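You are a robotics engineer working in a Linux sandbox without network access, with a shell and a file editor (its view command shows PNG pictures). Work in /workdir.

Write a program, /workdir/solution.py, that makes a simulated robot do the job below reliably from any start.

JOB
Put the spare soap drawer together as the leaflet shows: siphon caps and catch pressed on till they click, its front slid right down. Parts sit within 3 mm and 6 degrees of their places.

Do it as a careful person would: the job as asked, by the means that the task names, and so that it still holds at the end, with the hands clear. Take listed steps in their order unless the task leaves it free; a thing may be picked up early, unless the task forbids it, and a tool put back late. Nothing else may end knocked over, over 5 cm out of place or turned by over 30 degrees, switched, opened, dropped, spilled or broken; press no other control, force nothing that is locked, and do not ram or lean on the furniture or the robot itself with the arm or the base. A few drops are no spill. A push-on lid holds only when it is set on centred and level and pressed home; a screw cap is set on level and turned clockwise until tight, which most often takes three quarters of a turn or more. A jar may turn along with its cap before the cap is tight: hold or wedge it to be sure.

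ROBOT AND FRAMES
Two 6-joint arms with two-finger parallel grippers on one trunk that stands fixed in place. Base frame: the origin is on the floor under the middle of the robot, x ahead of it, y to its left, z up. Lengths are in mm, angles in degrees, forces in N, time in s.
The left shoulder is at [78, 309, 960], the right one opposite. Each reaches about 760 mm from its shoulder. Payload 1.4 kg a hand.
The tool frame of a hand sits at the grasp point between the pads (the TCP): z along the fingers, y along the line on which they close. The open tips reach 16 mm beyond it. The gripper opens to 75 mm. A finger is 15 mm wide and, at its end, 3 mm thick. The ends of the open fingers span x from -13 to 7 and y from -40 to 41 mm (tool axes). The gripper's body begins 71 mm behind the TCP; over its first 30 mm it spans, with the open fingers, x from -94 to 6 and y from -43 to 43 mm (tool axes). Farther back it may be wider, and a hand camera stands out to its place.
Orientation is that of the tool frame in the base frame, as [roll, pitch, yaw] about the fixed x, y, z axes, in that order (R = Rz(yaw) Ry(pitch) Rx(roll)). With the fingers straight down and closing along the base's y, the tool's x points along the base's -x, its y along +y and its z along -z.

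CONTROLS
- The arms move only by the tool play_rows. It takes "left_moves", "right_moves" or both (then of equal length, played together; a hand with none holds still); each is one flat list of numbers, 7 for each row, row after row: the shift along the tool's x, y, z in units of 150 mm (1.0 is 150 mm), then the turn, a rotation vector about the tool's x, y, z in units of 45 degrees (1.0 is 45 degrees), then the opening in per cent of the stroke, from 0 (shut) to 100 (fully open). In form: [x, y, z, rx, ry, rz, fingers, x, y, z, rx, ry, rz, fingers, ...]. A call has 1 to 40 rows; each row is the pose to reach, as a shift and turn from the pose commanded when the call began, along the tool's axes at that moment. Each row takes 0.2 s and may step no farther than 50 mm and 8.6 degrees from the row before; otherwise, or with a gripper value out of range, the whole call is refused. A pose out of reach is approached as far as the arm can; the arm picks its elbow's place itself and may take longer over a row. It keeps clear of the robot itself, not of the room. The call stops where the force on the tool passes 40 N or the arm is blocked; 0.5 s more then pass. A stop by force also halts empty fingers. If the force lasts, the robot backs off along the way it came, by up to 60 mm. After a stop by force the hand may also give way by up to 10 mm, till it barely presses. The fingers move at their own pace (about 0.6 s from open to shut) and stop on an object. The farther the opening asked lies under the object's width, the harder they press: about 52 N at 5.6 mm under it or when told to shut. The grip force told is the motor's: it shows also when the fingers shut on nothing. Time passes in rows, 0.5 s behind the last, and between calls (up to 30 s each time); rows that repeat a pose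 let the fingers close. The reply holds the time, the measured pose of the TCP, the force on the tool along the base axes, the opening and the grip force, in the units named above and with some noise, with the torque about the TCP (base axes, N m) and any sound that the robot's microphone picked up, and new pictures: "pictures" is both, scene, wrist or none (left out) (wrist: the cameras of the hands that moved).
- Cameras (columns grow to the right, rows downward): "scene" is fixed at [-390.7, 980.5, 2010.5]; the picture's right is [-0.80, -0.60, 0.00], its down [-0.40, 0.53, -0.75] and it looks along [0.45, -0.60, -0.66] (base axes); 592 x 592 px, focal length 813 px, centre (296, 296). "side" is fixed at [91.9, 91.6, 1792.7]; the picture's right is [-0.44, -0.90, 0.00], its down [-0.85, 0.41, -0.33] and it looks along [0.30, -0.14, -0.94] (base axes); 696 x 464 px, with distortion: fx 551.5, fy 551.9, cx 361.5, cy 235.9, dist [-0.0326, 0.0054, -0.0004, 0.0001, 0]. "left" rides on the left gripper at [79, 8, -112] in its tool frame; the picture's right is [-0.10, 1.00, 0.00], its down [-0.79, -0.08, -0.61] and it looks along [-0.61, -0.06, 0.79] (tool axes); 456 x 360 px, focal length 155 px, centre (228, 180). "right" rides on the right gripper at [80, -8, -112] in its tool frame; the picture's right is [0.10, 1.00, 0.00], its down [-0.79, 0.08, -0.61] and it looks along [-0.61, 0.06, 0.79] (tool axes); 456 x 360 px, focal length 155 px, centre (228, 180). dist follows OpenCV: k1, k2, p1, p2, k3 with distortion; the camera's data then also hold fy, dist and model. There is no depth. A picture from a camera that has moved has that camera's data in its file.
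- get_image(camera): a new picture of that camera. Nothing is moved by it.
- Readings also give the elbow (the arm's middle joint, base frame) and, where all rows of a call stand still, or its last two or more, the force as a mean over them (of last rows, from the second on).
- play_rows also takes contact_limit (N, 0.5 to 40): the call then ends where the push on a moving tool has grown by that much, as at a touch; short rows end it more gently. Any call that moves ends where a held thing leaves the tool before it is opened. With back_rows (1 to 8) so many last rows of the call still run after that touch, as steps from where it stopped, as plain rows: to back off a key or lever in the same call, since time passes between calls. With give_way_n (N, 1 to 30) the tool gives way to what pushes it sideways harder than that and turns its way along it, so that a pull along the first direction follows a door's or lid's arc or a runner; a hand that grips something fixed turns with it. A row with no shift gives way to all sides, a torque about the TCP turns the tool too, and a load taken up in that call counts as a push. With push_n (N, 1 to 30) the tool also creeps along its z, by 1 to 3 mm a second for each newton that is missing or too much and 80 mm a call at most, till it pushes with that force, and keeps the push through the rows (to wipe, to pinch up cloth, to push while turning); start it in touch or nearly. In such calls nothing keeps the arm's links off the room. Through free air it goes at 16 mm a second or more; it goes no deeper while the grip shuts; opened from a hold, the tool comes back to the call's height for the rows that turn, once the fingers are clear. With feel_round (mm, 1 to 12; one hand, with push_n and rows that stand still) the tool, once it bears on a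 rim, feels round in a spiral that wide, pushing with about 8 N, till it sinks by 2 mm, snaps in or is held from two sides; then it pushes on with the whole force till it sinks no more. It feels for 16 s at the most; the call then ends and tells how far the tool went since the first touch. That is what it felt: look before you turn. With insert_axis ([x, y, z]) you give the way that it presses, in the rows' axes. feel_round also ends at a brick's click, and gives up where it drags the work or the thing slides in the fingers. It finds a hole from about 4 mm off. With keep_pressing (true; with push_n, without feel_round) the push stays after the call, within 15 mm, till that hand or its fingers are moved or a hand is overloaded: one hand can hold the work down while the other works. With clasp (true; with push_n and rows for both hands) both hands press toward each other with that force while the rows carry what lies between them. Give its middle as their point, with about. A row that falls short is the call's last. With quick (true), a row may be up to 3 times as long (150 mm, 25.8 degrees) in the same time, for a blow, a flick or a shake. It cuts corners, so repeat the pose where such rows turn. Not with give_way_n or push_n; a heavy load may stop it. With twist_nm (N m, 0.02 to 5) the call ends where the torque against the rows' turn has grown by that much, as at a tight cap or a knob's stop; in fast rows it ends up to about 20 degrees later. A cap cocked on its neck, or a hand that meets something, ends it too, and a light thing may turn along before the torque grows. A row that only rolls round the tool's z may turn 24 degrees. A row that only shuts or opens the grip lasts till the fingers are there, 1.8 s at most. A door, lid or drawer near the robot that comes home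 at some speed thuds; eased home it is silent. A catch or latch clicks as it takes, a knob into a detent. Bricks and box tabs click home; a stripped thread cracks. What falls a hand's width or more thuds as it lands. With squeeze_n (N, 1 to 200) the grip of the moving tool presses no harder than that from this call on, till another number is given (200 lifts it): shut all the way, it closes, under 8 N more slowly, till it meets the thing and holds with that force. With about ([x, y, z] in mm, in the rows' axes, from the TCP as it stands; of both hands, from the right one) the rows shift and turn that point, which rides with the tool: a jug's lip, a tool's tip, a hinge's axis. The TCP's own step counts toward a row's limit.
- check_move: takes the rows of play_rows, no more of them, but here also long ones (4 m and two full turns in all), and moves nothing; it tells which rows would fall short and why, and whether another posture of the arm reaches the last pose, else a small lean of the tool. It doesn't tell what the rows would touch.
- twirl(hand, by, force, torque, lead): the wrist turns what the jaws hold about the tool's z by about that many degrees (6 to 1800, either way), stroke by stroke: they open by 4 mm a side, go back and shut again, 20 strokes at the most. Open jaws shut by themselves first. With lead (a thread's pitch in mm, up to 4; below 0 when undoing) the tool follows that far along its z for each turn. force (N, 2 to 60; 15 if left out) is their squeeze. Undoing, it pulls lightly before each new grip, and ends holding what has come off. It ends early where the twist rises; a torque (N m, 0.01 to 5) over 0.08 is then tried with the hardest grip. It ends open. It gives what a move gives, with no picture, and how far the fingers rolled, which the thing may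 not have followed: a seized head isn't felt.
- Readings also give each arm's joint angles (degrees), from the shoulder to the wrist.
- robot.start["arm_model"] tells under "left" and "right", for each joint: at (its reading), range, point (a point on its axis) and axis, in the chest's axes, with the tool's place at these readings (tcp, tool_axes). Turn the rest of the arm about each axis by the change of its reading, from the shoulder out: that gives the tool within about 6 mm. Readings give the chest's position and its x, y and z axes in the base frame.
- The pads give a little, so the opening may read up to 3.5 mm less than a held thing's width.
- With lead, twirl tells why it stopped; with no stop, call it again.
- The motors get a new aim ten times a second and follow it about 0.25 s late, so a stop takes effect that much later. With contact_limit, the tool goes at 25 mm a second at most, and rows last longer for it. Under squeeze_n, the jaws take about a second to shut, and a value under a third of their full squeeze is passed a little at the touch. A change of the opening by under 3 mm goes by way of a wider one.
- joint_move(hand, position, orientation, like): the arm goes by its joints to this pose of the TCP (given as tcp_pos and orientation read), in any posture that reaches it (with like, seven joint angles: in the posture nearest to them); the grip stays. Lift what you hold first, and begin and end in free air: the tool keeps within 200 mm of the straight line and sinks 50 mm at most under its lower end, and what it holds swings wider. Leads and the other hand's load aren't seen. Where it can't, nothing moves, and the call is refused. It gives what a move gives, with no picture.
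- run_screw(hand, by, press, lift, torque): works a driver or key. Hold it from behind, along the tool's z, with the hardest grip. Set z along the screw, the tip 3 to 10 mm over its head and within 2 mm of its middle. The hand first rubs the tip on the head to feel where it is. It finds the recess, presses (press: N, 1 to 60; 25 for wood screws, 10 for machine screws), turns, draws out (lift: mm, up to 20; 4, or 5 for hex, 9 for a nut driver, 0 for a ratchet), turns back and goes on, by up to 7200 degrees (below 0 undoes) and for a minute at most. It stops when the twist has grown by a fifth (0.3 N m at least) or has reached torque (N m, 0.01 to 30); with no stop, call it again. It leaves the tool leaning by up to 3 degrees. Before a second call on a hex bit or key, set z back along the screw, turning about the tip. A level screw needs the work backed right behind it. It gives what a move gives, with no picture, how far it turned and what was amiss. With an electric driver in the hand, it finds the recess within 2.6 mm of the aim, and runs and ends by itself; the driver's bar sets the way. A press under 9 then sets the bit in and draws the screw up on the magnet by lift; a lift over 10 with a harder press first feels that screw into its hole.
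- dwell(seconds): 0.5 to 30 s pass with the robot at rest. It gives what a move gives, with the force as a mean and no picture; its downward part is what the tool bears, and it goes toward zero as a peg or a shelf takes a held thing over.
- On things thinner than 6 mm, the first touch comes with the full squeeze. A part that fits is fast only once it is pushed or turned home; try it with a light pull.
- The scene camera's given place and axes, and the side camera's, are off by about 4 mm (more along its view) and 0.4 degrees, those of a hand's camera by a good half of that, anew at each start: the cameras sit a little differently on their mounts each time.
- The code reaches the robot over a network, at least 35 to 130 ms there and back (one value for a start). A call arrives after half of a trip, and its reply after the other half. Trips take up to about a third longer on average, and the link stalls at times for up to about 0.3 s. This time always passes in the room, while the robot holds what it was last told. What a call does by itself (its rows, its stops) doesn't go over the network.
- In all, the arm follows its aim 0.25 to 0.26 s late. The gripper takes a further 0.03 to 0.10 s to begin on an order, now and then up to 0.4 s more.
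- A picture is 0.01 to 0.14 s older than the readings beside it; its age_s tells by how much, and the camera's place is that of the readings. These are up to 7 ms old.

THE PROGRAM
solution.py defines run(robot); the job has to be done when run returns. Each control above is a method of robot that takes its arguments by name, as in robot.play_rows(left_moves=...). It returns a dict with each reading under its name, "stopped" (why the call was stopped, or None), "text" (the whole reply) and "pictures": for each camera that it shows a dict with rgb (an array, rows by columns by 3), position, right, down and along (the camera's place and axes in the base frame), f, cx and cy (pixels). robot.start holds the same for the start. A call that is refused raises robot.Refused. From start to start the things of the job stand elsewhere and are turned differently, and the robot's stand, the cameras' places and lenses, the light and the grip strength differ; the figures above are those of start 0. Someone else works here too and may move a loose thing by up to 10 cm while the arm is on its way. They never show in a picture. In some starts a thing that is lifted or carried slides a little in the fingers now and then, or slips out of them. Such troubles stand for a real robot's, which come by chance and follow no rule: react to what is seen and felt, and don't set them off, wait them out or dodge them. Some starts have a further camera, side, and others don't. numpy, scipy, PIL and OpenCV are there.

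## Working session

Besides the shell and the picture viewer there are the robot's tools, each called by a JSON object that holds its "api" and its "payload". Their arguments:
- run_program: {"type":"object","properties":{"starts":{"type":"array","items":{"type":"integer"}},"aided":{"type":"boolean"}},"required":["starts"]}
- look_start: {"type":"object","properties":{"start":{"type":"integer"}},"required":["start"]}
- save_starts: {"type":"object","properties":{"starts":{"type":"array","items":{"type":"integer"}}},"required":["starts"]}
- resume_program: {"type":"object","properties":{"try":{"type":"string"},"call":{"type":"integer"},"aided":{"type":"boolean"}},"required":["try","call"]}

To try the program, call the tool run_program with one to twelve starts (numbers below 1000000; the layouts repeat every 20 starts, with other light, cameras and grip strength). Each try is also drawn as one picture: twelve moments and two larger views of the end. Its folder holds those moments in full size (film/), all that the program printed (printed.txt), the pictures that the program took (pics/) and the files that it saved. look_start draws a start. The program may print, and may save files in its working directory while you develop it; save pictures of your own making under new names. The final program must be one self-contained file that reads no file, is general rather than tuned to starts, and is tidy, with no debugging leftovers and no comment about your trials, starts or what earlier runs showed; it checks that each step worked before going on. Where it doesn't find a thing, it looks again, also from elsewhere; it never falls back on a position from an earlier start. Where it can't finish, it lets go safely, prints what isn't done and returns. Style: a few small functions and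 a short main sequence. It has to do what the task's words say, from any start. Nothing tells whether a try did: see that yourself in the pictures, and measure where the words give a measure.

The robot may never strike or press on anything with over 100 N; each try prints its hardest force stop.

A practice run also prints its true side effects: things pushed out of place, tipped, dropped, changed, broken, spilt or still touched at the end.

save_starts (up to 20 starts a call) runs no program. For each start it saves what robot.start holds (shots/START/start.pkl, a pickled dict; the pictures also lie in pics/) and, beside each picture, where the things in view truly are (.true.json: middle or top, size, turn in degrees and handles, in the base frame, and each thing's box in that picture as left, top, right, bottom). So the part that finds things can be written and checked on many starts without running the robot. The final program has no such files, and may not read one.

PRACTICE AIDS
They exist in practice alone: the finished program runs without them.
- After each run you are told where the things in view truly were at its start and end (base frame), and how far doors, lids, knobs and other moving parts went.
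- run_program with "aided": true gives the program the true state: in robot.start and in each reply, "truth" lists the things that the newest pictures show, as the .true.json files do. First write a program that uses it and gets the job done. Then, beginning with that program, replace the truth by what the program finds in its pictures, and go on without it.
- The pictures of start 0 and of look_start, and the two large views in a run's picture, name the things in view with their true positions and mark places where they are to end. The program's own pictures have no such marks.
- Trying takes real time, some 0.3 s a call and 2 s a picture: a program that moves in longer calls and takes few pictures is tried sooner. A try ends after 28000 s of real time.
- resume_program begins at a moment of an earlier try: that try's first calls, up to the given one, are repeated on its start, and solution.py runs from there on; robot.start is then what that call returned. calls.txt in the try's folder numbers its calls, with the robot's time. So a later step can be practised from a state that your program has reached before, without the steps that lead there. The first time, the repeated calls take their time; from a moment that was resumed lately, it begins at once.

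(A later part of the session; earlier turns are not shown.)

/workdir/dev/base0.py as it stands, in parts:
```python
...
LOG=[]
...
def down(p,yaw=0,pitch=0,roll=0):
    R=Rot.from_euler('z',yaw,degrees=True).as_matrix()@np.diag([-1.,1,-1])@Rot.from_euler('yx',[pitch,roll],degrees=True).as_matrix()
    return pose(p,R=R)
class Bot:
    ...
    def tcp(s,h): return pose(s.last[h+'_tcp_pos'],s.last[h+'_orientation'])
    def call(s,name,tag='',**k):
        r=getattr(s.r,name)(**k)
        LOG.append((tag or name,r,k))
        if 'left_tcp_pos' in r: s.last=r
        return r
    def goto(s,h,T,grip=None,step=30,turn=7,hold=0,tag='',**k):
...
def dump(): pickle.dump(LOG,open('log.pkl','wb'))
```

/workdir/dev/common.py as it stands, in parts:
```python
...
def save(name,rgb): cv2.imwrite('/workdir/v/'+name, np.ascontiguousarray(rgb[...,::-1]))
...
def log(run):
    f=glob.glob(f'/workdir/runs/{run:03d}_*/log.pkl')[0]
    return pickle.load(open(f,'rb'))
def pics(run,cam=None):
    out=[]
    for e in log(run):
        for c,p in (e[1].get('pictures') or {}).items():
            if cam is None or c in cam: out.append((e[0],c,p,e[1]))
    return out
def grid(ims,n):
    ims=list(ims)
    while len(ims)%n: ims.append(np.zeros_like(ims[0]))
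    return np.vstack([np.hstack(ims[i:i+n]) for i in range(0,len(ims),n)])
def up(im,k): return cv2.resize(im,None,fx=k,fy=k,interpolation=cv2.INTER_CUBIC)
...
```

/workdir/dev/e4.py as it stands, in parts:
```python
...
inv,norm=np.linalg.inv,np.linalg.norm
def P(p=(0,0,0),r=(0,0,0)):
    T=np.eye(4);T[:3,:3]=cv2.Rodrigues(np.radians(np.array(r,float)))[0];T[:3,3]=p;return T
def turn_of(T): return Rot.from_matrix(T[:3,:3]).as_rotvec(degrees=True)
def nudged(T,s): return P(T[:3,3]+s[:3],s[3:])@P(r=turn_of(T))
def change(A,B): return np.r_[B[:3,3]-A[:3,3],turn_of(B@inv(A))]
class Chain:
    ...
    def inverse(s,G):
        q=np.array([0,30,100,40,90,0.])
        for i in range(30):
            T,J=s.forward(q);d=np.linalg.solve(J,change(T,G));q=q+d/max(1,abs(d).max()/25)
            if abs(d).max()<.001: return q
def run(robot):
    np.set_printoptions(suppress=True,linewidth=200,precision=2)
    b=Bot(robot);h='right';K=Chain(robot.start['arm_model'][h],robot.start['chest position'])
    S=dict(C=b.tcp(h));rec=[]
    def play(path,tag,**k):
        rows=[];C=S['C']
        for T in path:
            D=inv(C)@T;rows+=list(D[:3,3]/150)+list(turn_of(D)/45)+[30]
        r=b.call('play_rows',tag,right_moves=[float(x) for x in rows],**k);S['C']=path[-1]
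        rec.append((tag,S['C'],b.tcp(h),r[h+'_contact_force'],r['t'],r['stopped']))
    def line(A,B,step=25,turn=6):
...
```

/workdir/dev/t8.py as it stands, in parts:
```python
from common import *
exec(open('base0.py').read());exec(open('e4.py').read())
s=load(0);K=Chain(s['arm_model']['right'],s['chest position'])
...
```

```bash
cd /workdir/dev; cat > t9.py <<'E'
from common import *
exec(open('base0.py').read());exec(open('e4.py').read())
np.set_printoptions(suppress=True,linewidth=200,precision=2)
L=log(7);s=L[0][1];K=Chain(s['arm_model']['right'],s['chest position'])
for t,C,M,F,tt,st in L[-1][2][:135]:
    print(t,change(C,M),K.inverse(M)-K.inverse(C),tt)
E
python t9.py
```

```text
go [-3.4  -2.1   4.    0.15  0.25 -0.29] [ 0.   -1.04  0.8   0.33 -0.15  0.38] 5.6
A [-0.29  0.5   8.04  0.68 -0.16 -0.26] [-0.06 -0.83 -0.33  0.59 -0.28  0.34] 7.2
A [ 1.42  1.8   7.98  0.68 -0.24  0.08] [-0.08 -0.37 -1.09  0.82 -0.37 -0.02] 8.8
A [-0.67  0.09  2.12  0.02  0.3  -0.02] [-0.02  0.02 -0.56  0.74 -0.2   0.08] 10.3
A [-0.82 -0.33  5.07  0.5   0.08  0.07] [-0.12 -0.67  0.02  0.38 -0.46 -0.02] 11.9
A [ 1.52  0.65  8.13  0.48 -0.42  0.04] [-0.09 -0.53 -0.84  0.74 -0.11 -0.1 ] 13.5
A [ 1.37 -0.17  5.48  0.15 -0.4  -0.05] [-0.07 -0.38 -0.54  0.53  0.15 -0.07] 15.0
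A [ 0.85 -2.44 -4.35 -0.63  0.22 -0.16] [-0.17  0.52  0.02  0.05  0.28 -0.12] 16.8
A [ 0.84 -1.41 -3.98 -0.47  0.45 -0.18] [-0.18  0.72 -0.41  0.35  0.03 -0.01] 18.6
A [ 1.03 -0.68 -2.01 -0.46  0.29 -0.25] [-0.08  0.68 -0.78  0.63  0.19  0.1 ] 20.2
down [ 0.63 -0.48 -0.71 -0.46  0.29 -0.25] [-0.03  0.59 -0.93  0.87  0.21  0.15] 21.1
down [ 1.63  0.32  2.19 -0.14  0.04 -0.21] [-0.07  0.38 -1.16  0.91  0.12  0.1 ] 22.1
down [ 1.43  0.42  3.49 -0.07 -0.03 -0.21] [-0.05  0.19 -1.13  0.97  0.13  0.12] 23.1
down [ 1.73  0.52  5.19  0.06 -0.19 -0.21] [-0.06 -0.03 -1.11  0.97  0.14  0.11] 24.1
down [ 1.83  1.22  7.39  0.25 -0.42 -0.21] [ 0.   -0.32 -1.09  0.93  0.18  0.16] 25.0
down [ 1.73  0.62  7.89  0.25 -0.42 -0.21] [-0.04 -0.48 -0.92  0.94  0.16  0.12] 26.0
down [ 1.03  0.42  7.09  0.25 -0.42 -0.21] [-0.   -0.62 -0.52  0.66  0.18  0.15] 27.0
down [ 1.13  0.02  6.09  0.25 -0.42 -0.31] [-0.04 -0.62 -0.28  0.43  0.2   0.21] 27.9
up [ -0.87  -2.48 -10.11  -0.98   0.9   -0.25] [-0.1   1.14  0.15  0.03  0.14  0.1 ] 29.3
A [ 0.63 -1.08 -2.11 -0.46  0.29 -0.25] [-0.09  0.54 -0.52  0.51  0.19  0.1 ] 30.9
push [  6.03   3.62 -12.51   0.12  -0.26  -0.31] [-0.13  1.93 -0.3  -1.91  0.15  0.13] 32.7
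go [ 0.6   1.8  -7.1  -0.15 -0.26  0.09] [ 0.21  0.59  0.66 -1.33  0.31  0.01] 33.4
A [ 1.6   2.1  -4.5  -0.08 -0.33 -0.01] [ 0.16  0.63  0.02 -0.83  0.33  0.05] 35.0
B [ 2.08  1.34 -8.01 -0.28  0.28 -0.26] [-0.03  1.3  -0.41 -0.49  0.1   0.21] 37.4
B [ 1.87  3.17 -8.11 -0.3   0.12 -0.27] [ 0.2   1.46 -0.63 -0.53  0.31  0.37] 39.8
B [ 1.95  1.71 -8.92 -0.32  0.23 -0.29] [ 0.04  1.34 -0.27 -0.69  0.2   0.27] 42.2
B [ 1.79  3.67 -0.11  0.24 -0.51 -0.03] [ 0.25  0.42 -0.56 -0.39  0.26  0.19] 44.5
B [ 2.74  3.03  0.11  0.34 -0.58 -0.02] [ 0.1   0.35 -0.48 -0.53  0.18  0.06] 46.9
B [ 2.88  3.59 -0.38  0.32 -0.64 -0.06] [ 0.16  0.47 -0.57 -0.58  0.27  0.13] 49.3
B [ 1.4   2.8  -7.74 -0.32  0.13 -0.33] [ 0.21  1.34 -0.52 -0.5   0.34  0.45] 51.7
B [ 2.31  1.71 -5.8  -0.25 -0.09 -0.34] [ 0.07  1.02 -0.38 -0.53  0.38  0.28] 54.3
B [ 2.53  3.73 -2.66  0.21 -0.49 -0.17] [ 0.2   0.67 -0.41 -0.77  0.3   0.27] 56.7
down [ 2.13  3.43 -3.16  0.21 -0.49 -0.17] [ 0.21  0.57 -0.13 -0.95  0.31  0.28] 57.6
down [ 2.63  3.73 -1.26  0.34 -0.65 -0.17] [ 0.2   0.45 -0.31 -0.84  0.31  0.26] 58.6
down [ 2.73  3.63  0.14  0.41 -0.72 -0.17] [ 0.18  0.29 -0.36 -0.74  0.31  0.25] 59.6
down [ 3.23  3.63 -0.56  0.41 -0.72 -0.17] [ 0.14  0.42 -0.4  -0.82  0.29  0.21] 60.6
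down [ 2.33  3.23 -0.56  0.34 -0.65 -0.17] [ 0.18  0.29 -0.21 -0.79  0.3   0.24] 61.5
down [ 2.43  3.53  0.44  0.41 -0.72 -0.17] [ 0.2   0.21 -0.28 -0.73  0.31  0.26] 62.5
down [ 2.33  3.53  1.94  0.47 -0.8  -0.17] [ 0.21  0.01 -0.28 -0.64  0.32  0.27] 63.5
down [ 3.43  4.33  1.14  0.47 -0.8  -0.17] [ 0.19  0.37 -0.7  -0.57  0.31  0.25] 64.5
up [ -1.17   0.03 -17.46  -0.83   0.59  -0.1 ] [ 0.18  1.46  1.39 -1.85  0.3   0.19] 65.8
B [ 1.53  2.03 -5.26 -0.11 -0.11 -0.26] [ 0.13  0.8  -0.12 -0.68  0.29  0.3 ] 68.2
push [  6.33   6.53 -20.36   0.08  -0.34  -0.27] [ 0.14  2.75  0.14 -3.19  0.31  0.31] 70.0
go [  0.9    1.8  -13.3    0.08   0.33   0.21] [-0.03  1.18  1.03 -2.02 -0.36 -0.11] 70.7
B [ 2.2   3.4  -8.2   0.06 -0.21 -0.04] [ 0.16  1.09  0.08 -1.36  0.17  0.15] 73.1
D [ 3.38  2.79 -8.68  0.24 -0.1   0.06] [-0.07  1.14  0.15 -1.53 -0.15 -0.08] 77.9
D [ 3.36  2.69 -8.55  0.01 -0.09  0.  ] [-0.02  1.28 -0.15 -1.21  0.04 -0.04] 82.5
D [ 1.94  1.98 -9.53 -0.14  0.13  0.12] [ 0.02  1.21  0.16 -1.17 -0.02 -0.1 ] 87.1
D [ 3.02  3.21 -5.72  0.31 -0.22 -0.07] [ 0.01  0.9  -0.14 -1.13 -0.04  0.11] 91.7
D [ 3.8   2.84 -3.62  0.43 -0.33 -0.11] [-0.09  0.77 -0.37 -0.92 -0.08  0.05] 96.3
D [ 1.49  2.87 -6.22  0.28 -0.13 -0.04] [ 0.09  0.67  0.34 -1.29 -0.06  0.17] 100.9
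D [ 3.28  2.69 -5.25  0.27 -0.26 -0.09] [-0.03  0.86 -0.18 -1.05  0.    0.06] 105.5
D [  2.28   1.02 -10.09  -0.2    0.14  -0.14] [-0.07  1.18  0.27 -1.21  0.07  0.04] 110.1
D [  1.98   1.45 -11.93  -0.08   0.13  -0.31] [-0.03  1.13  0.79 -1.76  0.07  0.27] 114.7
down [ 2.28  2.25 -9.03  0.05 -0.02 -0.31] [ 0.02  1.06  0.28 -1.39  0.1   0.32] 115.7
down [ 2.68  3.35 -7.63  0.25 -0.25 -0.21] [ 0.08  0.99  0.14 -1.47  0.1   0.28] 116.6
down [ 2.88  3.05 -6.33  0.31 -0.32 -0.21] [ 0.04  0.85  0.11 -1.4   0.08  0.24] 117.6
down [ 2.78  2.75 -5.63  0.38 -0.4  -0.31] [ 0.03  0.67  0.27 -1.48  0.12  0.32] 118.6
down [ 2.28  2.25 -4.73  0.38 -0.4  -0.31] [ 0.02  0.47  0.4  -1.41  0.12  0.32] 119.5
down [ 3.38  3.35 -3.53  0.57 -0.63 -0.31] [ 0.04  0.51  0.11 -1.47  0.14  0.32] 120.5
down [ 3.68  3.85 -3.93  0.57 -0.63 -0.31] [ 0.06  0.69 -0.09 -1.44  0.15  0.34] 121.5
down [ 3.48  3.45 -2.93  0.64 -0.7  -0.31] [ 0.04  0.44  0.11 -1.5   0.14  0.32] 122.5
up [  0.48   1.65 -19.43  -0.6    0.61  -0.15] [ 0.12  1.88  1.1  -2.13  0.13  0.25] 123.8
D [ 2.58  1.95 -7.33  0.13  0.18 -0.04] [-0.12  1.08 -0.16 -0.88 -0.23  0.01] 128.4
push [  8.18   6.75 -22.43   0.32  -0.05  -0.04] [-0.14  3.19 -0.24 -3.2  -0.23 -0.02] 130.3
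go [  1.7    1.8  -23.    -1.04   0.95   0.13] [ 0.06  3.   -0.07 -1.52  0.09 -0.11] 131.3
D [ 4.8   3.   -9.6   0.2  -0.09 -0.26] [-0.14  1.56 -0.39 -1.37 -0.03  0.14] 135.9
go [ 5.6   1.   -8.5   0.26 -0.48 -0.41] [-0.31  0.85  0.58 -1.97  0.17  0.05] 138.0
A [  5.93   0.61 -15.74  -0.47   0.33  -0.1 ] [-0.42  2.22 -0.28 -1.28 -0.01 -0.35] 139.8
A [  4.87   0.91 -18.09  -0.64   0.64   0.2 ] [-0.35  2.48 -0.22 -1.21 -0.19 -0.54] 141.6
A [  3.8    1.22 -17.13  -0.64   0.66   0.08] [-0.23  2.27 -0.07 -1.2  -0.12 -0.3 ] 143.2
A [ 4.25  2.88 -8.74  0.15 -0.19  0.01] [-0.1   1.21  0.02 -1.43 -0.01 -0.12] 144.7
A [  3.31   2.43 -10.05   0.22  -0.16  -0.18] [-0.08  0.94  0.76 -2.   -0.01  0.11] 146.3
A [ 4.86  3.39 -6.96  0.26 -0.4   0.01] [-0.09  1.18 -0.34 -1.27  0.06 -0.13] 147.9
A [ 3.59  2.01 -8.01  0.4   0.12 -0.22] [-0.25  0.95  0.25 -1.43 -0.36  0.09] 149.4
A [ 3.21  1.32 -9.26  0.5   0.09 -0.1 ] [-0.3   0.67  1.04 -1.98 -0.46 -0.06] 151.0
A [ 5.04  2.84 -3.71  0.89 -0.15  0.03] [-0.37  0.78 -0.35 -1.11 -0.62 -0.22] 152.6
down [ 4.54  2.64 -5.41  0.7   0.05  0.01] [-0.35  0.99 -0.36 -1.04 -0.62 -0.18] 153.6
down [ 4.44  2.44 -6.21  0.69 -0.05 -0.03] [-0.33  0.88  0.01 -1.38 -0.53 -0.15] 154.5
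down [ 4.54  2.84 -5.81  0.79 -0.05  0.07] [-0.33  0.92 -0.13 -1.33 -0.63 -0.22] 155.5
down [ 4.74  3.54 -5.41  0.89 -0.15  0.03] [-0.29  0.94 -0.23 -1.41 -0.6  -0.14] 156.5
down [ 5.84  2.84 -5.81  0.79 -0.05 -0.03] [-0.44  1.21 -0.62 -1.12 -0.63 -0.23] 157.4
down [ 4.84  2.84 -7.51  0.7   0.05  0.01] [-0.35  1.24 -0.32 -1.33 -0.62 -0.19] 158.4
down [ 5.04  4.14 -6.21  0.79 -0.14  0.03] [-0.24  1.27 -0.64 -1.26 -0.52 -0.11] 159.4
down [ 4.54  3.74 -6.51  0.79 -0.05  0.07] [-0.25  1.21 -0.46 -1.3  -0.6  -0.15] 160.4
up [  3.84   1.74 -17.91   0.05   0.65   0.05] [-0.35  1.88  0.78 -2.17 -0.59 -0.24] 161.7
A [  4.64   2.94 -12.31   0.24   0.54   0.11] [-0.34  1.97 -0.6  -1.08 -0.66 -0.27] 163.3
push [  7.04  11.14 -22.91   0.99  -0.16   0.03] [ 0.14  3.02  0.18 -4.08 -0.52  0.3 ] 165.1
go [  1.2    4.7  -28.3   -1.12   0.92   0.17] [ 0.35  3.55  0.09 -2.22  0.2   0.12] 165.8
A [  3.6    5.4  -23.    -0.57   0.32   0.13] [ 0.22  3.06 -0.14 -2.29  0.2   0.03] 167.4
B [  4.19   5.33 -23.03  -0.73   0.54  -0.03] [ 0.16  3.07 -0.12 -2.1   0.21  0.14] 170.0
B [  3.49   6.05 -20.87  -0.61   0.36  -0.25] [ 0.31  2.76 -0.02 -2.18  0.36  0.49] 172.4
B [  3.08   6.08 -20.9   -0.29   0.27  -0.23] [ 0.29  2.37  0.71 -2.82  0.19  0.5 ] 174.8
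B [  3.91   7.48 -14.68   0.05  -0.45  -0.  ] [ 0.41  1.92  0.16 -2.52  0.41  0.31] 177.2
B [  5.24   6.17 -12.76   0.34  -0.54  -0.08] [ 0.14  1.66  0.22 -2.54  0.2   0.17] 179.5
B [  3.56   5.37 -16.85  -0.04  -0.28   0.07] [ 0.24  1.79  0.81 -2.8   0.27  0.09] 181.9
B [  3.38   6.22 -21.82  -0.36   0.43  -0.31] [ 0.25  2.73  0.3  -2.63  0.15  0.57] 184.3
B [  3.89   5.98 -20.89  -0.44   0.22  -0.12] [ 0.26  2.65  0.24 -2.51  0.28  0.31] 186.7
B [  3.41   5.53 -22.96  -0.73   0.11  -0.38] [ 0.37  2.62  0.73 -2.92  0.67  0.57] 189.1
down [  4.41   6.03 -18.66  -0.22   0.17   0.07] [ 0.16  2.61 -0.16 -2.2   0.07  0.08] 190.1
down [  4.01   7.73 -16.46  -0.04  -0.11   0.14] [ 0.37  2.49 -0.39 -2.21  0.18  0.18] 191.0
down [  4.01   6.73 -16.66  -0.03  -0.03   0.08] [ 0.26  2.42 -0.24 -2.22  0.1   0.16] 192.0
down [  3.81   5.73 -15.76  -0.13  -0.02  -0.02] [ 0.22  2.29 -0.23 -2.03  0.18  0.19] 193.0
down [  5.81   7.33 -12.96   0.24  -0.4    0.  ] [ 0.19  2.33 -0.84 -1.99  0.16  0.14] 194.0
down [  6.21   7.63 -11.56   0.34  -0.41   0.  ] [ 0.15  2.35 -1.18 -1.74  0.09  0.13] 194.9
down [  6.11   8.03 -11.56   0.44  -0.5    0.06] [ 0.19  2.31 -1.08 -1.93  0.08  0.12] 195.9
down [  5.41   7.03 -13.36   0.24  -0.4    0.  ] [ 0.19  2.33 -0.75 -2.08  0.17  0.15] 196.9
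up [  2.01   2.83 -30.96  -0.97   0.85  -0.03] [ 0.12  2.9   1.95 -3.59  0.14  0.11] 198.2
B [  5.01   6.03 -17.16  -0.24  -0.1    0.14] [ 0.18  2.46 -0.23 -2.12  0.24 -0.05] 200.6
push [  8.31  13.53 -30.56   0.23  -0.58   0.32] [ 0.54  4.08  0.22 -4.91  0.3   0.13] 202.4
go [  4.1    7.1  -21.7    0.12   0.17   0.28] [ 0.18  2.81  0.14 -2.89 -0.23 -0.03] 203.2
B [  4.3    8.   -20.    -0.02  -0.18  -0.28] [ 0.39  2.67  0.   -2.96  0.36  0.61] 205.5
D [  4.73   6.34 -28.25  -0.27   0.66   0.02] [ 0.06  3.31  0.72 -3.4  -0.24  0.13] 210.3
D [  6.46   7.28 -20.9   -0.14   0.01  -0.25] [ 0.13  2.9  -0.16 -2.73  0.22  0.34] 215.1
D [  5.19   6.92 -22.85  -0.06   0.18  -0.14] [ 0.13  2.79  0.47 -3.18  0.01  0.3 ] 219.7
D [  6.05   7.49 -19.24   0.13  -0.21  -0.02] [ 0.16  2.55  0.12 -2.96  0.11  0.16] 224.3
D [  6.81   7.07 -19.13   0.26  -0.14  -0.09] [ 0.01  2.61 -0.   -2.93 -0.05  0.13] 228.9
D [  4.37   7.15 -21.22   0.01   0.23  -0.14] [ 0.19  2.67  0.31 -2.92 -0.06  0.38] 233.5
D [  5.62   6.66 -24.23  -0.28   0.21  -0.16] [ 0.13  3.03  0.35 -3.11  0.14  0.26] 238.3
D [  6.76   8.87 -22.04   0.01  -0.04  -0.16] [ 0.21  3.16 -0.28 -3.01  0.14  0.35] 242.9
D [  5.01   6.88 -26.95  -0.34   0.49  -0.23] [ 0.15  3.26  0.59 -3.36  0.03  0.41] 247.4
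down [  4.91   6.48 -27.05  -0.34   0.49  -0.23] [ 0.12  3.26  0.61 -3.38  0.02  0.38] 248.4
down [  5.31   6.68 -25.75  -0.16   0.29  -0.21] [ 0.11  3.13  0.58 -3.48  0.02  0.34] 249.4
down [  4.71   7.18 -24.35  -0.16   0.29  -0.11] [ 0.2   3.15  0.22 -3.15  0.01  0.34] 250.4
down [  5.81   7.68 -20.45   0.03   0.1   -0.19] [ 0.16  3.08 -0.5  -2.63  0.03  0.37] 251.3
down [  6.61   8.58 -17.95   0.21  -0.1   -0.18] [ 0.17  3.07 -1.01 -2.38  0.04  0.36] 252.3
down [  6.51   8.18 -17.15   0.3   -0.2   -0.22] [ 0.14  2.86 -0.79 -2.52  0.05  0.38] 253.3
down [  6.01   8.58 -16.05   0.4   -0.3   -0.16] [ 0.22  2.7  -0.76 -2.54  0.05  0.4 ] 254.2
down [  7.31   8.58 -17.05   0.4   -0.3   -0.16] [ 0.11  3.03 -1.1  -2.5   0.02  0.29] 255.2
up [  5.41   6.28 -32.15  -0.62   0.79  -0.11] [ 0.06  3.83  0.73 -3.61 -0.05  0.2 ] 256.6
D [  7.21   6.58 -24.65  -0.36   0.31  -0.11] [-0.02  3.48 -0.32 -2.72  0.07  0.08] 261.2
push [  9.31  15.08 -34.65   0.39  -0.39   0.1 ] [ 0.51  4.59  0.27 -5.52  0.13  0.41] 262.9
go [  5.3    6.8  -29.1   -0.58   0.23   0.08] [ 0.22  3.8  -0.03 -3.21  0.28  0.05] 263.7
D [  7.6   12.5  -23.3    0.47  -0.31  -0.23] [ 0.4   3.8  -1.11 -3.43  0.1   0.65] 268.3
go [  7.1  13.8 -33.9   0.1   0.6   0.5] [ 1.34  5.26 -0.14 -4.6  -0.33  0.83] 272.0
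```

```bash
cd /workdir/dev; python - <<'E'
s=open('e4.py').read()
head=s[:s.index('def run(robot)')]
open('base1.py','w').write(open('base0.py').read()+head)
E
cat > e5.py <<'E'
def run(robot):
    np.set_printoptions(suppress=True,linewidth=200,precision=1)
    b=Bot(robot);h='right';rec=[]
    def step(d,n,tag,**k):
        M=b.tcp(h);rows=[]
        for i in range(1,n+1):
            D=inv(M)@nudged(M,d*i/n);rows+=list(D[:3,3]/150)+list(turn_of(D)/45)+[30]
        r=b.call('play_rows',tag,right_moves=[float(x) for x in rows],**k)
    try:
        b.goto('left',down([300,420,960]),tag='park')
        for G in (down([420,30,870],40,-22),down([380,-150,870],0)):
            for name,dz,n,gain in (('a',4,4,1),('b',4,1,1),('c',2,2,.7),('d',4,8,.7),('e',0,2,1),('f',0,6,.6)):
                for trial in range(2):
                    b.goto(h,P((10,10,70))@G);b.goto(h,P((0,0,40))@G)
                    out=[]
                    for i in range(10):
                        e=change(b.tcp(h),G);d=e*gain;d[2]=-dz if dz else 0
                        step(d,n,name);out.append(change(G,b.tcp(h)))
                    rec.append((name,np.array(out)))
        b.goto(h,down([300,-420,960]),tag='park');b.goto(h,down([330,-110,960],85,-20),grip=60)
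        for yaw,pitch,p in((0,0,(350,110,950)),(-45,0,(350,130,950)),(0,-25,(350,110,950)),(40,0,(340,110,900)),(0,0,(330,90,880))):
            b.goto('left',down(p,yaw,pitch),grip=30);b.goto('left',down(p,yaw,pitch))
            r=b.call('get_image',camera='right');print(r.keys())
    finally:
        LOG.append(('rec',{},rec));dump()
E
cat base1.py e5.py > ../solution.py
```

```text
(no output)
```

{"api": "run_program", "payload": {"starts": [12], "aided": true}}

```text
start 12: the program ran to its end; ended at 393 s after 306 calls; force stops 0; side effects: none; picture: runs/008_start12/film.png
truly, at the start (base frame, mm): softener cover middle [332.0, 321.0, 741.0], turned -61.0 degrees; liquid flap middle [435.0, 170.0, 767.0], turned -90.0 degrees; lint comb middle [435.0, 245.0, 767.0], turned -90.0 degrees; drawer front middle [385.0, -314.0, 769.0], turned -90.0 degrees; blue siphon cap middle [455.0, -230.0, 764.0], turned -90.0 degrees; green siphon cap middle [390.0, -230.0, 764.0], turned -90.0 degrees; release catch middle [348.0, -237.0, 739.0], turned 121.0 degrees; spare soap drawer middle [385.0, -22.0, 762.0], turned -90.0 degrees; dark work board middle [385.0, -30.0, 734.0], turned -90.0 degrees; drawer leaflet middle [656.0, -113.0, 853.0], turned -91.0 degrees
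truly, at the end (base frame, mm): softener cover middle [332.0, 321.0, 741.0], turned -61.0 degrees; liquid flap middle [435.0, 170.0, 767.0], turned -90.0 degrees; lint comb middle [435.0, 245.0, 767.0], turned -90.0 degrees; drawer front middle [385.0, -314.0, 769.0], turned -90.0 degrees; blue siphon cap middle [455.0, -230.0, 764.0], turned -90.0 degrees; green siphon cap middle [390.0, -230.0, 764.0], turned -90.0 degrees; release catch middle [348.0, -237.0, 739.0], turned 121.0 degrees; spare soap drawer middle [385.0, -22.0, 762.0], turned -90.0 degrees; dark work board middle [385.0, -30.0, 734.0], turned -90.0 degrees; drawer leaflet middle [656.0, -113.0, 853.0], turned -91.0 degrees
3  1.3 -0.2] F [4.3, 2.0, 0.5] w 75.2 None
 right t 251.9 err [-2.1 -3.2 -3.1] [ 0.2  0.4 -0.1] F [-1.5, -1.3, -0.9] w 74.9 None
 right t 252.6 err [ 0.6  2.5 -5.2] [0.4 0.8 0.1] F [4.8, 1.3, 0.3] w 74.9 None
 right t 264.1 err [-0.2 -2.4 -2.4] [-0.1  0.  -0.1] F [-2.7, -0.9, -0.8] w 74.4 None
 right t 265.1 err [ 0.7  2.4 -5.1] [0.4 1.2 0.1] F [3.7, 0.6, 0.9] w 74.4 None
 right t 287.8 err [-0.6 -2.7 -4.8] [0.2 0.6 0.1] F [-4.6, -2.4, -1.1] w 74.8 None
 right t 288.6 err [-0.4  2.9 -6.2] [0.5 1.  0.1] F [4.2, 0.9, 0.4] w 74.8 None
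 right t 311.3 err [-3.2 -3.9 -7.7] [0.1 0.5 0.4] F [-2.2, -1.6, -0.1] w 74.5 None
 right t 312.1 err [ 0.9  2.2 -0.1] [0.4 0.8 0.1] F [4.1, 2.0, 0.4] w 74.5 None
 right t 322.8 err [ 0.4 -1.5  1.3] [-0.4 -0.4 -0.2] F [-4.2, -2.3, -2.1] w 75.0 None
 right t 323.8 err [-0.4  2.6 -4.9] [ 0.3  1.1 -0. ] F [2.3, 0.9, 0.9] w 75.0 None
 right t 334.5 err [ 1.9 -1.2  2.5] [ 0.  -0.3  0. ] F [-3.5, -2.7, -1.8] w 74.9 None
 right t 335.4 err [-0.8  1.7 -6.2] [0.4 1.1 0.2] F [3.8, 2.1, 0.5] w 74.9 None
 right t 354.0 err [ 0.1 -2.8  4.5] [-0.5 -1.1  0.3] F [-4.8, -2.3, -2.0] w 75.0 None
 right t 354.9 err [0.6 3.4 0. ] [0.1 0.1 0.1] F [1.6, 0.4, 0.1] w 75.0 None
park right t 375.4 err [-0.5 -0.2 -1.8] [-0.   0.3  0.1] F [-0.2, 0.9, -1.2] w 74.8 None
 right t 378.6 err [-0.9 -3.4  5.4] [0.7 0.2 0.1] F [-2.6, -2.2, -2.5] w 44.6 None
 left t 381.3 err [-1.4  0.6  1.7] [ 0.6 -0.1  0. ] F [-3.7, 2.4, -1.2] w 22.7 None
 left t 382.1 err [ 2.3 -0.5  0.7] [-0.3 -0.2  0.3] F [-0.1, -0.1, -0.3] w 22.7 None
dict_keys(['stopped', 'text', 'taken', 'truth', 'pictures'])
 left t 384.1 err [ 1.4  0.2 -5.3] [ 0.2  1.1 -0.9] F [0.0, -0.9, -1.0] w 22.7 None
 left t 384.9 err [ 0.2 -0.5  1.4] [-0.3 -0.2  0.1] F [1.3, -1.8, 0.3] w 22.7 None
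dict_keys(['stopped', 'text', 'taken', 'truth', 'pictures'])
 left t 387.1 err [-0.9 -0.2  1.2] [0.4 0.1 0.5] F [2.4, -3.0, 0.6] w 22.7 None
 left t 387.9 err [-0.1  1.   0.1] [0.1 0.  0.1] F [-0.7, 0.7, 0.1] w 22.7 None
dict_keys(['stopped', 'text', 'taken', 'truth', 'pictures'])
 left t 389.9 err [-0.3 -1.5  1.5] [ 0.8 -0.6  0.2] F [-0.9, 0.5, -0.6] w 22.7 None
 left t 390.7 err [-0.1  0.8  0. ] [-0.  -0.2 -0.2] F [-3.6, 1.6, -0.8] w 22.7 None
dict_keys(['stopped', 'text', 'taken', 'truth', 'pictures'])
 left t 392.5 err [0.3 1.2 1.3] [ 0.   0.3 -1. ] F [-0.6, 0.5, 1.0] w 22.7 None
 left t 393.2 err [-0.7  0.3  0.3] [0.  0.4 0. ] F [-1.3, 1.2, 1.3] w 22.7 None
dict_keys(['stopped', 'text', 'taken', 'truth', 'pictures'])
```

```bash
cd /workdir/dev; cat > t9.py <<'E'
from common import *
np.set_printoptions(suppress=True,linewidth=220,precision=1)
L=log(8)
for n,o in L[-1][2]: print(n,'lat',np.hypot(o[:,0],o[:,1]),'rot',np.linalg.norm(o[:,3:],axis=1)[3:].max().round(1),'z',o[:,2])
ims=[up(np.ascontiguousarray(x[2]['rgb'][::-1,::-1]),1.4) for x in pics(8,['right'])[1:]]
save('a.png',grid(ims,3))
E
python t9.py
```

```text
a lat [0.8 1.2 0.4 0.4 1.  0.4 1.  1.4 0.4 0.9] rot 0.4 z [26.9 24.8 22.3 22.1 21.3 19.2 15.5 12.4  6.   3.6]
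a lat [0.4 0.6 1.  0.5 0.4 0.8 0.8 0.9 0.2 0.8] rot 0.4 z [27.2 24.6 23.3 21.6 21.5 20.4 13.8 12.5  8.8  5.7]
b lat [0.7 0.9 1.5 0.9 1.3 0.8 0.4 1.2 0.1 0.2] rot 0.4 z [26.1 22.4 21.9 21.5 18.7 17.1 13.5  9.6  5.5  3.4]
b lat [0.4 1.  1.1 1.  0.1 1.8 1.1 1.3 0.6 0.6] rot 0.6 z [27.8 24.4 23.6 22.6 22.4 20.9 14.3 10.7  4.8  3.7]
c lat [0.2 1.1 0.4 0.3 0.8 0.9 1.2 1.2 0.7 0.8] rot 0.6 z [30.3 27.7 25.6 24.3 24.4 25.  24.9 22.9 22.7 22.5]
c lat [1.3 1.2 0.2 0.2 0.5 0.3 0.2 0.9 1.1 0.9] rot 0.5 z [31.1 28.3 25.5 23.9 21.2 20.9 21.2 21.  20.9 19.6]
d lat [0.1 1.1 0.6 0.8 0.5 0.7 1.8 0.4 0.7 0.9] rot 0.8 z [27.2 25.3 21.4 17.2 15.  14.  13.6 10.2  6.6  3.4]
d lat [0.7 0.5 1.3 0.8 0.5 0.8 1.5 0.4 0.4 0.1] rot 0.6 z [26.9 25.5 23.7 19.6 19.3 16.6 15.   8.8  7.3  1.9]
e lat [0.7 0.7 1.4 0.3 0.1 0.2 0.5 0.3 0.3 0.2] rot 0.3 z [31.1 31.1 31.4 31.  31.1 31.2 35.  35.2 35.2 35.8]
e lat [1.4 0.7 0.8 1.  0.3 1.3 0.4 0.4 0.4 0.9] rot 0.4 z [30.2 29.6 29.7 33.4 33.1 33.4 37.3 37.1 37.2 37.5]
f lat [0.8 0.4 0.4 0.3 0.4 0.4 0.6 0.3 0.3 0.3] rot 0.2 z [31.3 31.2 31.2 31.2 31.2 31.3 31.4 31.4 31.5 31.6]
f lat [0.7 0.9 0.1 0.5 0.2 0.7 0.7 0.4 0.4 0.3] rot 0.3 z [30.8 30.  30.1 30.2 30.3 32.6 32.7 33.1 33.2 33.2]
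a lat [0.7 0.5 0.5 0.8 0.4 0.3 0.6 1.6 0.9 0.7] rot 0.4 z [41.4 39.7 36.5 33.3 29.7 26.7 22.3 13.9 13.3  8.8]
a lat [0.9 0.8 0.9 0.4 0.7 1.1 0.6 0.6 0.5 0.2] rot 0.5 z [31.8 30.5 30.2 27.2 22.7 20.5 15.4 10.7  7.6  3.6]
b lat [1.3 0.1 1.1 0.7 0.7 0.5 1.5 0.7 1.1 0.9] rot 0.4 z [31.  28.1 27.9 26.3 22.6 18.4 13.1 10.2  6.6  3.2]
b lat [0.6 0.9 0.7 0.9 0.3 1.6 0.7 0.5 0.6 0.7] rot 0.5 z [31.5 28.  24.5 23.3 20.7 19.1 14.1 10.8  6.7  2.9]
c lat [1.7 1.1 0.1 1.  0.1 0.6 0.4 0.4 1.1 0.4] rot 0.5 z [32.9 30.3 29.9 28.4 27.1 26.1 26.1 25.2 25.1 21.6]
c lat [2.3 0.8 0.2 0.6 0.7 0.8 0.8 0.2 0.1 0.4] rot 0.4 z [33.9 32.6 30.2 29.8 28.7 28.6 28.2 26.1 25.6 23.1]
d lat [1.2 1.1 0.2 0.7 1.7 0.9 1.  1.2 1.4 0.1] rot 0.8 z [32.5 29.4 25.3 23.  22.6 19.3 14.5 11.7  8.1  4.5]
d lat [1.  0.3 1.6 0.5 0.9 1.  0.1 0.8 0.1 0.6] rot 0.6 z [33.4 29.6 27.7 24.6 22.  20.3 14.5 11.8  7.   4.9]
e lat [0.8 0.7 0.4 0.2 0.6 1.1 0.9 0.9 0.9 0.5] rot 0.3 z [38.5 38.5 38.8 38.8 40.4 41.5 41.4 42.1 42.1 42.1]
e lat [0.6 0.6 0.6 0.6 0.2 0.2 0.1 0.1 0.6 0.5] rot 0.4 z [34.8 35.1 35.1 35.1 35.3 35.4 35.5 35.4 38.  38. ]
f lat [1.1 1.4 0.8 0.4 0.6 0.4 0.2 0.2 0.3 0.4] rot 0.3 z [34.5 34.6 34.6 35.  34.9 34.8 34.9 35.  35.  35.1]
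f lat [1.7 0.5 0.9 0.9 0.1 0.1 0.1 0.3 0.2 0.1] rot 0.4 z [38.1 37.7 35.6 35.6 35.8 35.8 35.9 35.9 36.  36. ]
```

View /workdir/v/a.png

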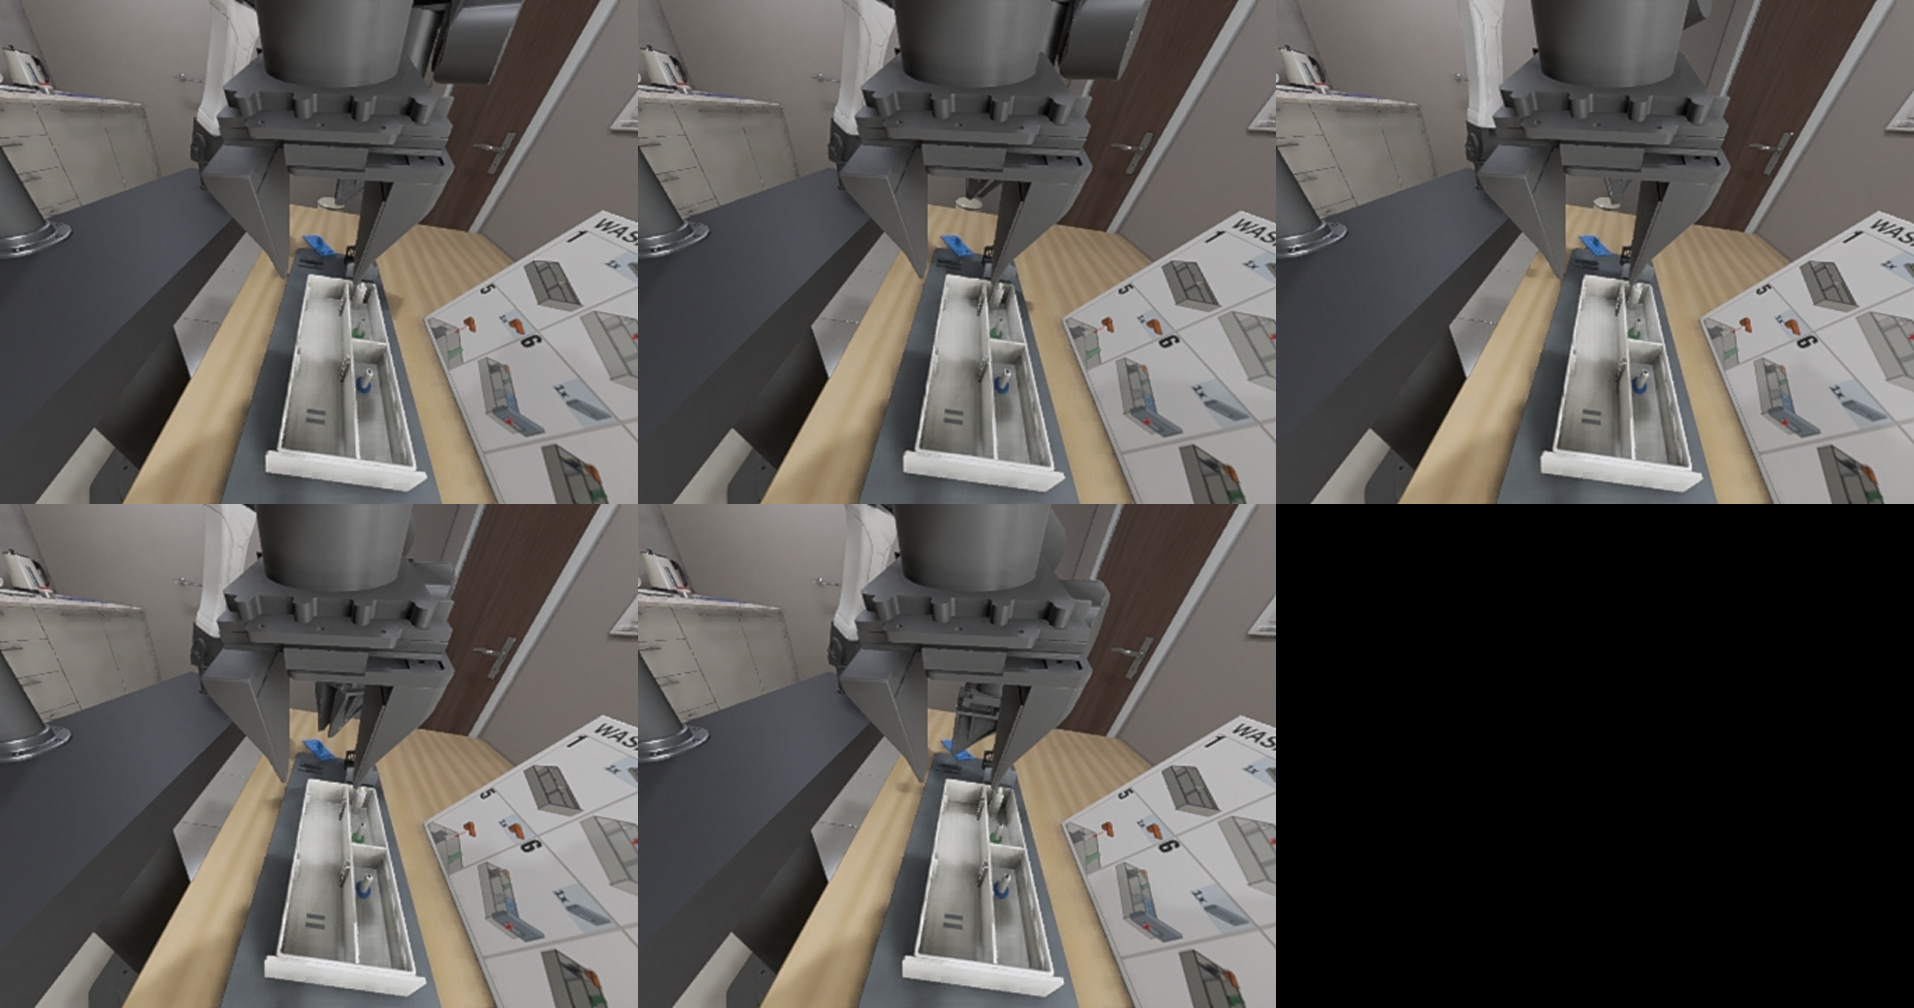

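```bash
cd /workdir/dev; cat > e6.py <<'E'
def run(robot):
    b=Bot(robot);T={t['name']:t for t in robot.start['truth']}
    K={h:Chain(robot.start['arm_model'][h],robot.start['chest position']) for h in('left','right')}
    def ok(h,G):
        q=K[h].inverse(G)
        if q is None: return False
        q[5]=(q[5]+180)%360-180
        return (q>K[h].range[:,0]+2).all() and (q<K[h].range[:,1]-2).all()
    def see(h,tag,p,yaws,pitches=(-10,-25,-35),grip=100):
        for pitch in pitches:
            for yaw in yaws:
                G=down(p,yaw,pitch)
                if ok(h,G):
                    if abs(turn_of(G@inv(b.tcp(h)))).max()>90: b.goto(h,down(b.tcp(h)[:3,3]*[1,1,0]+[0,0,900],0,-15),step=45,turn=8)
                    b.goto(h,G,tag=tag,pictures='wrist',hold=1,step=45,turn=8,grip=grip)
                    T.update({t['name']:t for t in b.last['truth']});return
    try:
        b.goto('left',down([250,430,960],25),tag='park',step=45)
        see('right','R0',[350,-120,930],[10])
        see('left','L0',[350,260,930],[0])
        b.goto('left',down([250,430,960],25),tag='park',step=45)
        f=T['liquid flap']['centre'];B=np.array([f[0]-50,f[1]-200,730.])
        see('right','R1',B+[0,-230,160],[0])
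        t=T['drawer front'];y=(t['yaw']+90+90)%180-90
        see('right','front',np.array(t['centre'])+[0,0,85],[y])
        t=T['release catch'];y=(t['yaw']+90)%180-90
        see('right','catch',np.array(t['centre'])+[0,0,115],[y])
        see('right','pipe',B+[37,60,135],[35],(-25,-35))
        b.goto('right',down([250,-430,960],-25),tag='park',step=45)
        see('left','L1',B+[-20,200,170],[0])
        t=T['softener cover'];y=(t['yaw']+110)%180-110
        if t['centre'][0]>260: see('left','cover',np.array(t['centre'])+[0,0,100],[y])
    finally: dump()
E
cat base1.py e6.py > ../solution.py
```

```text
(no output)
```

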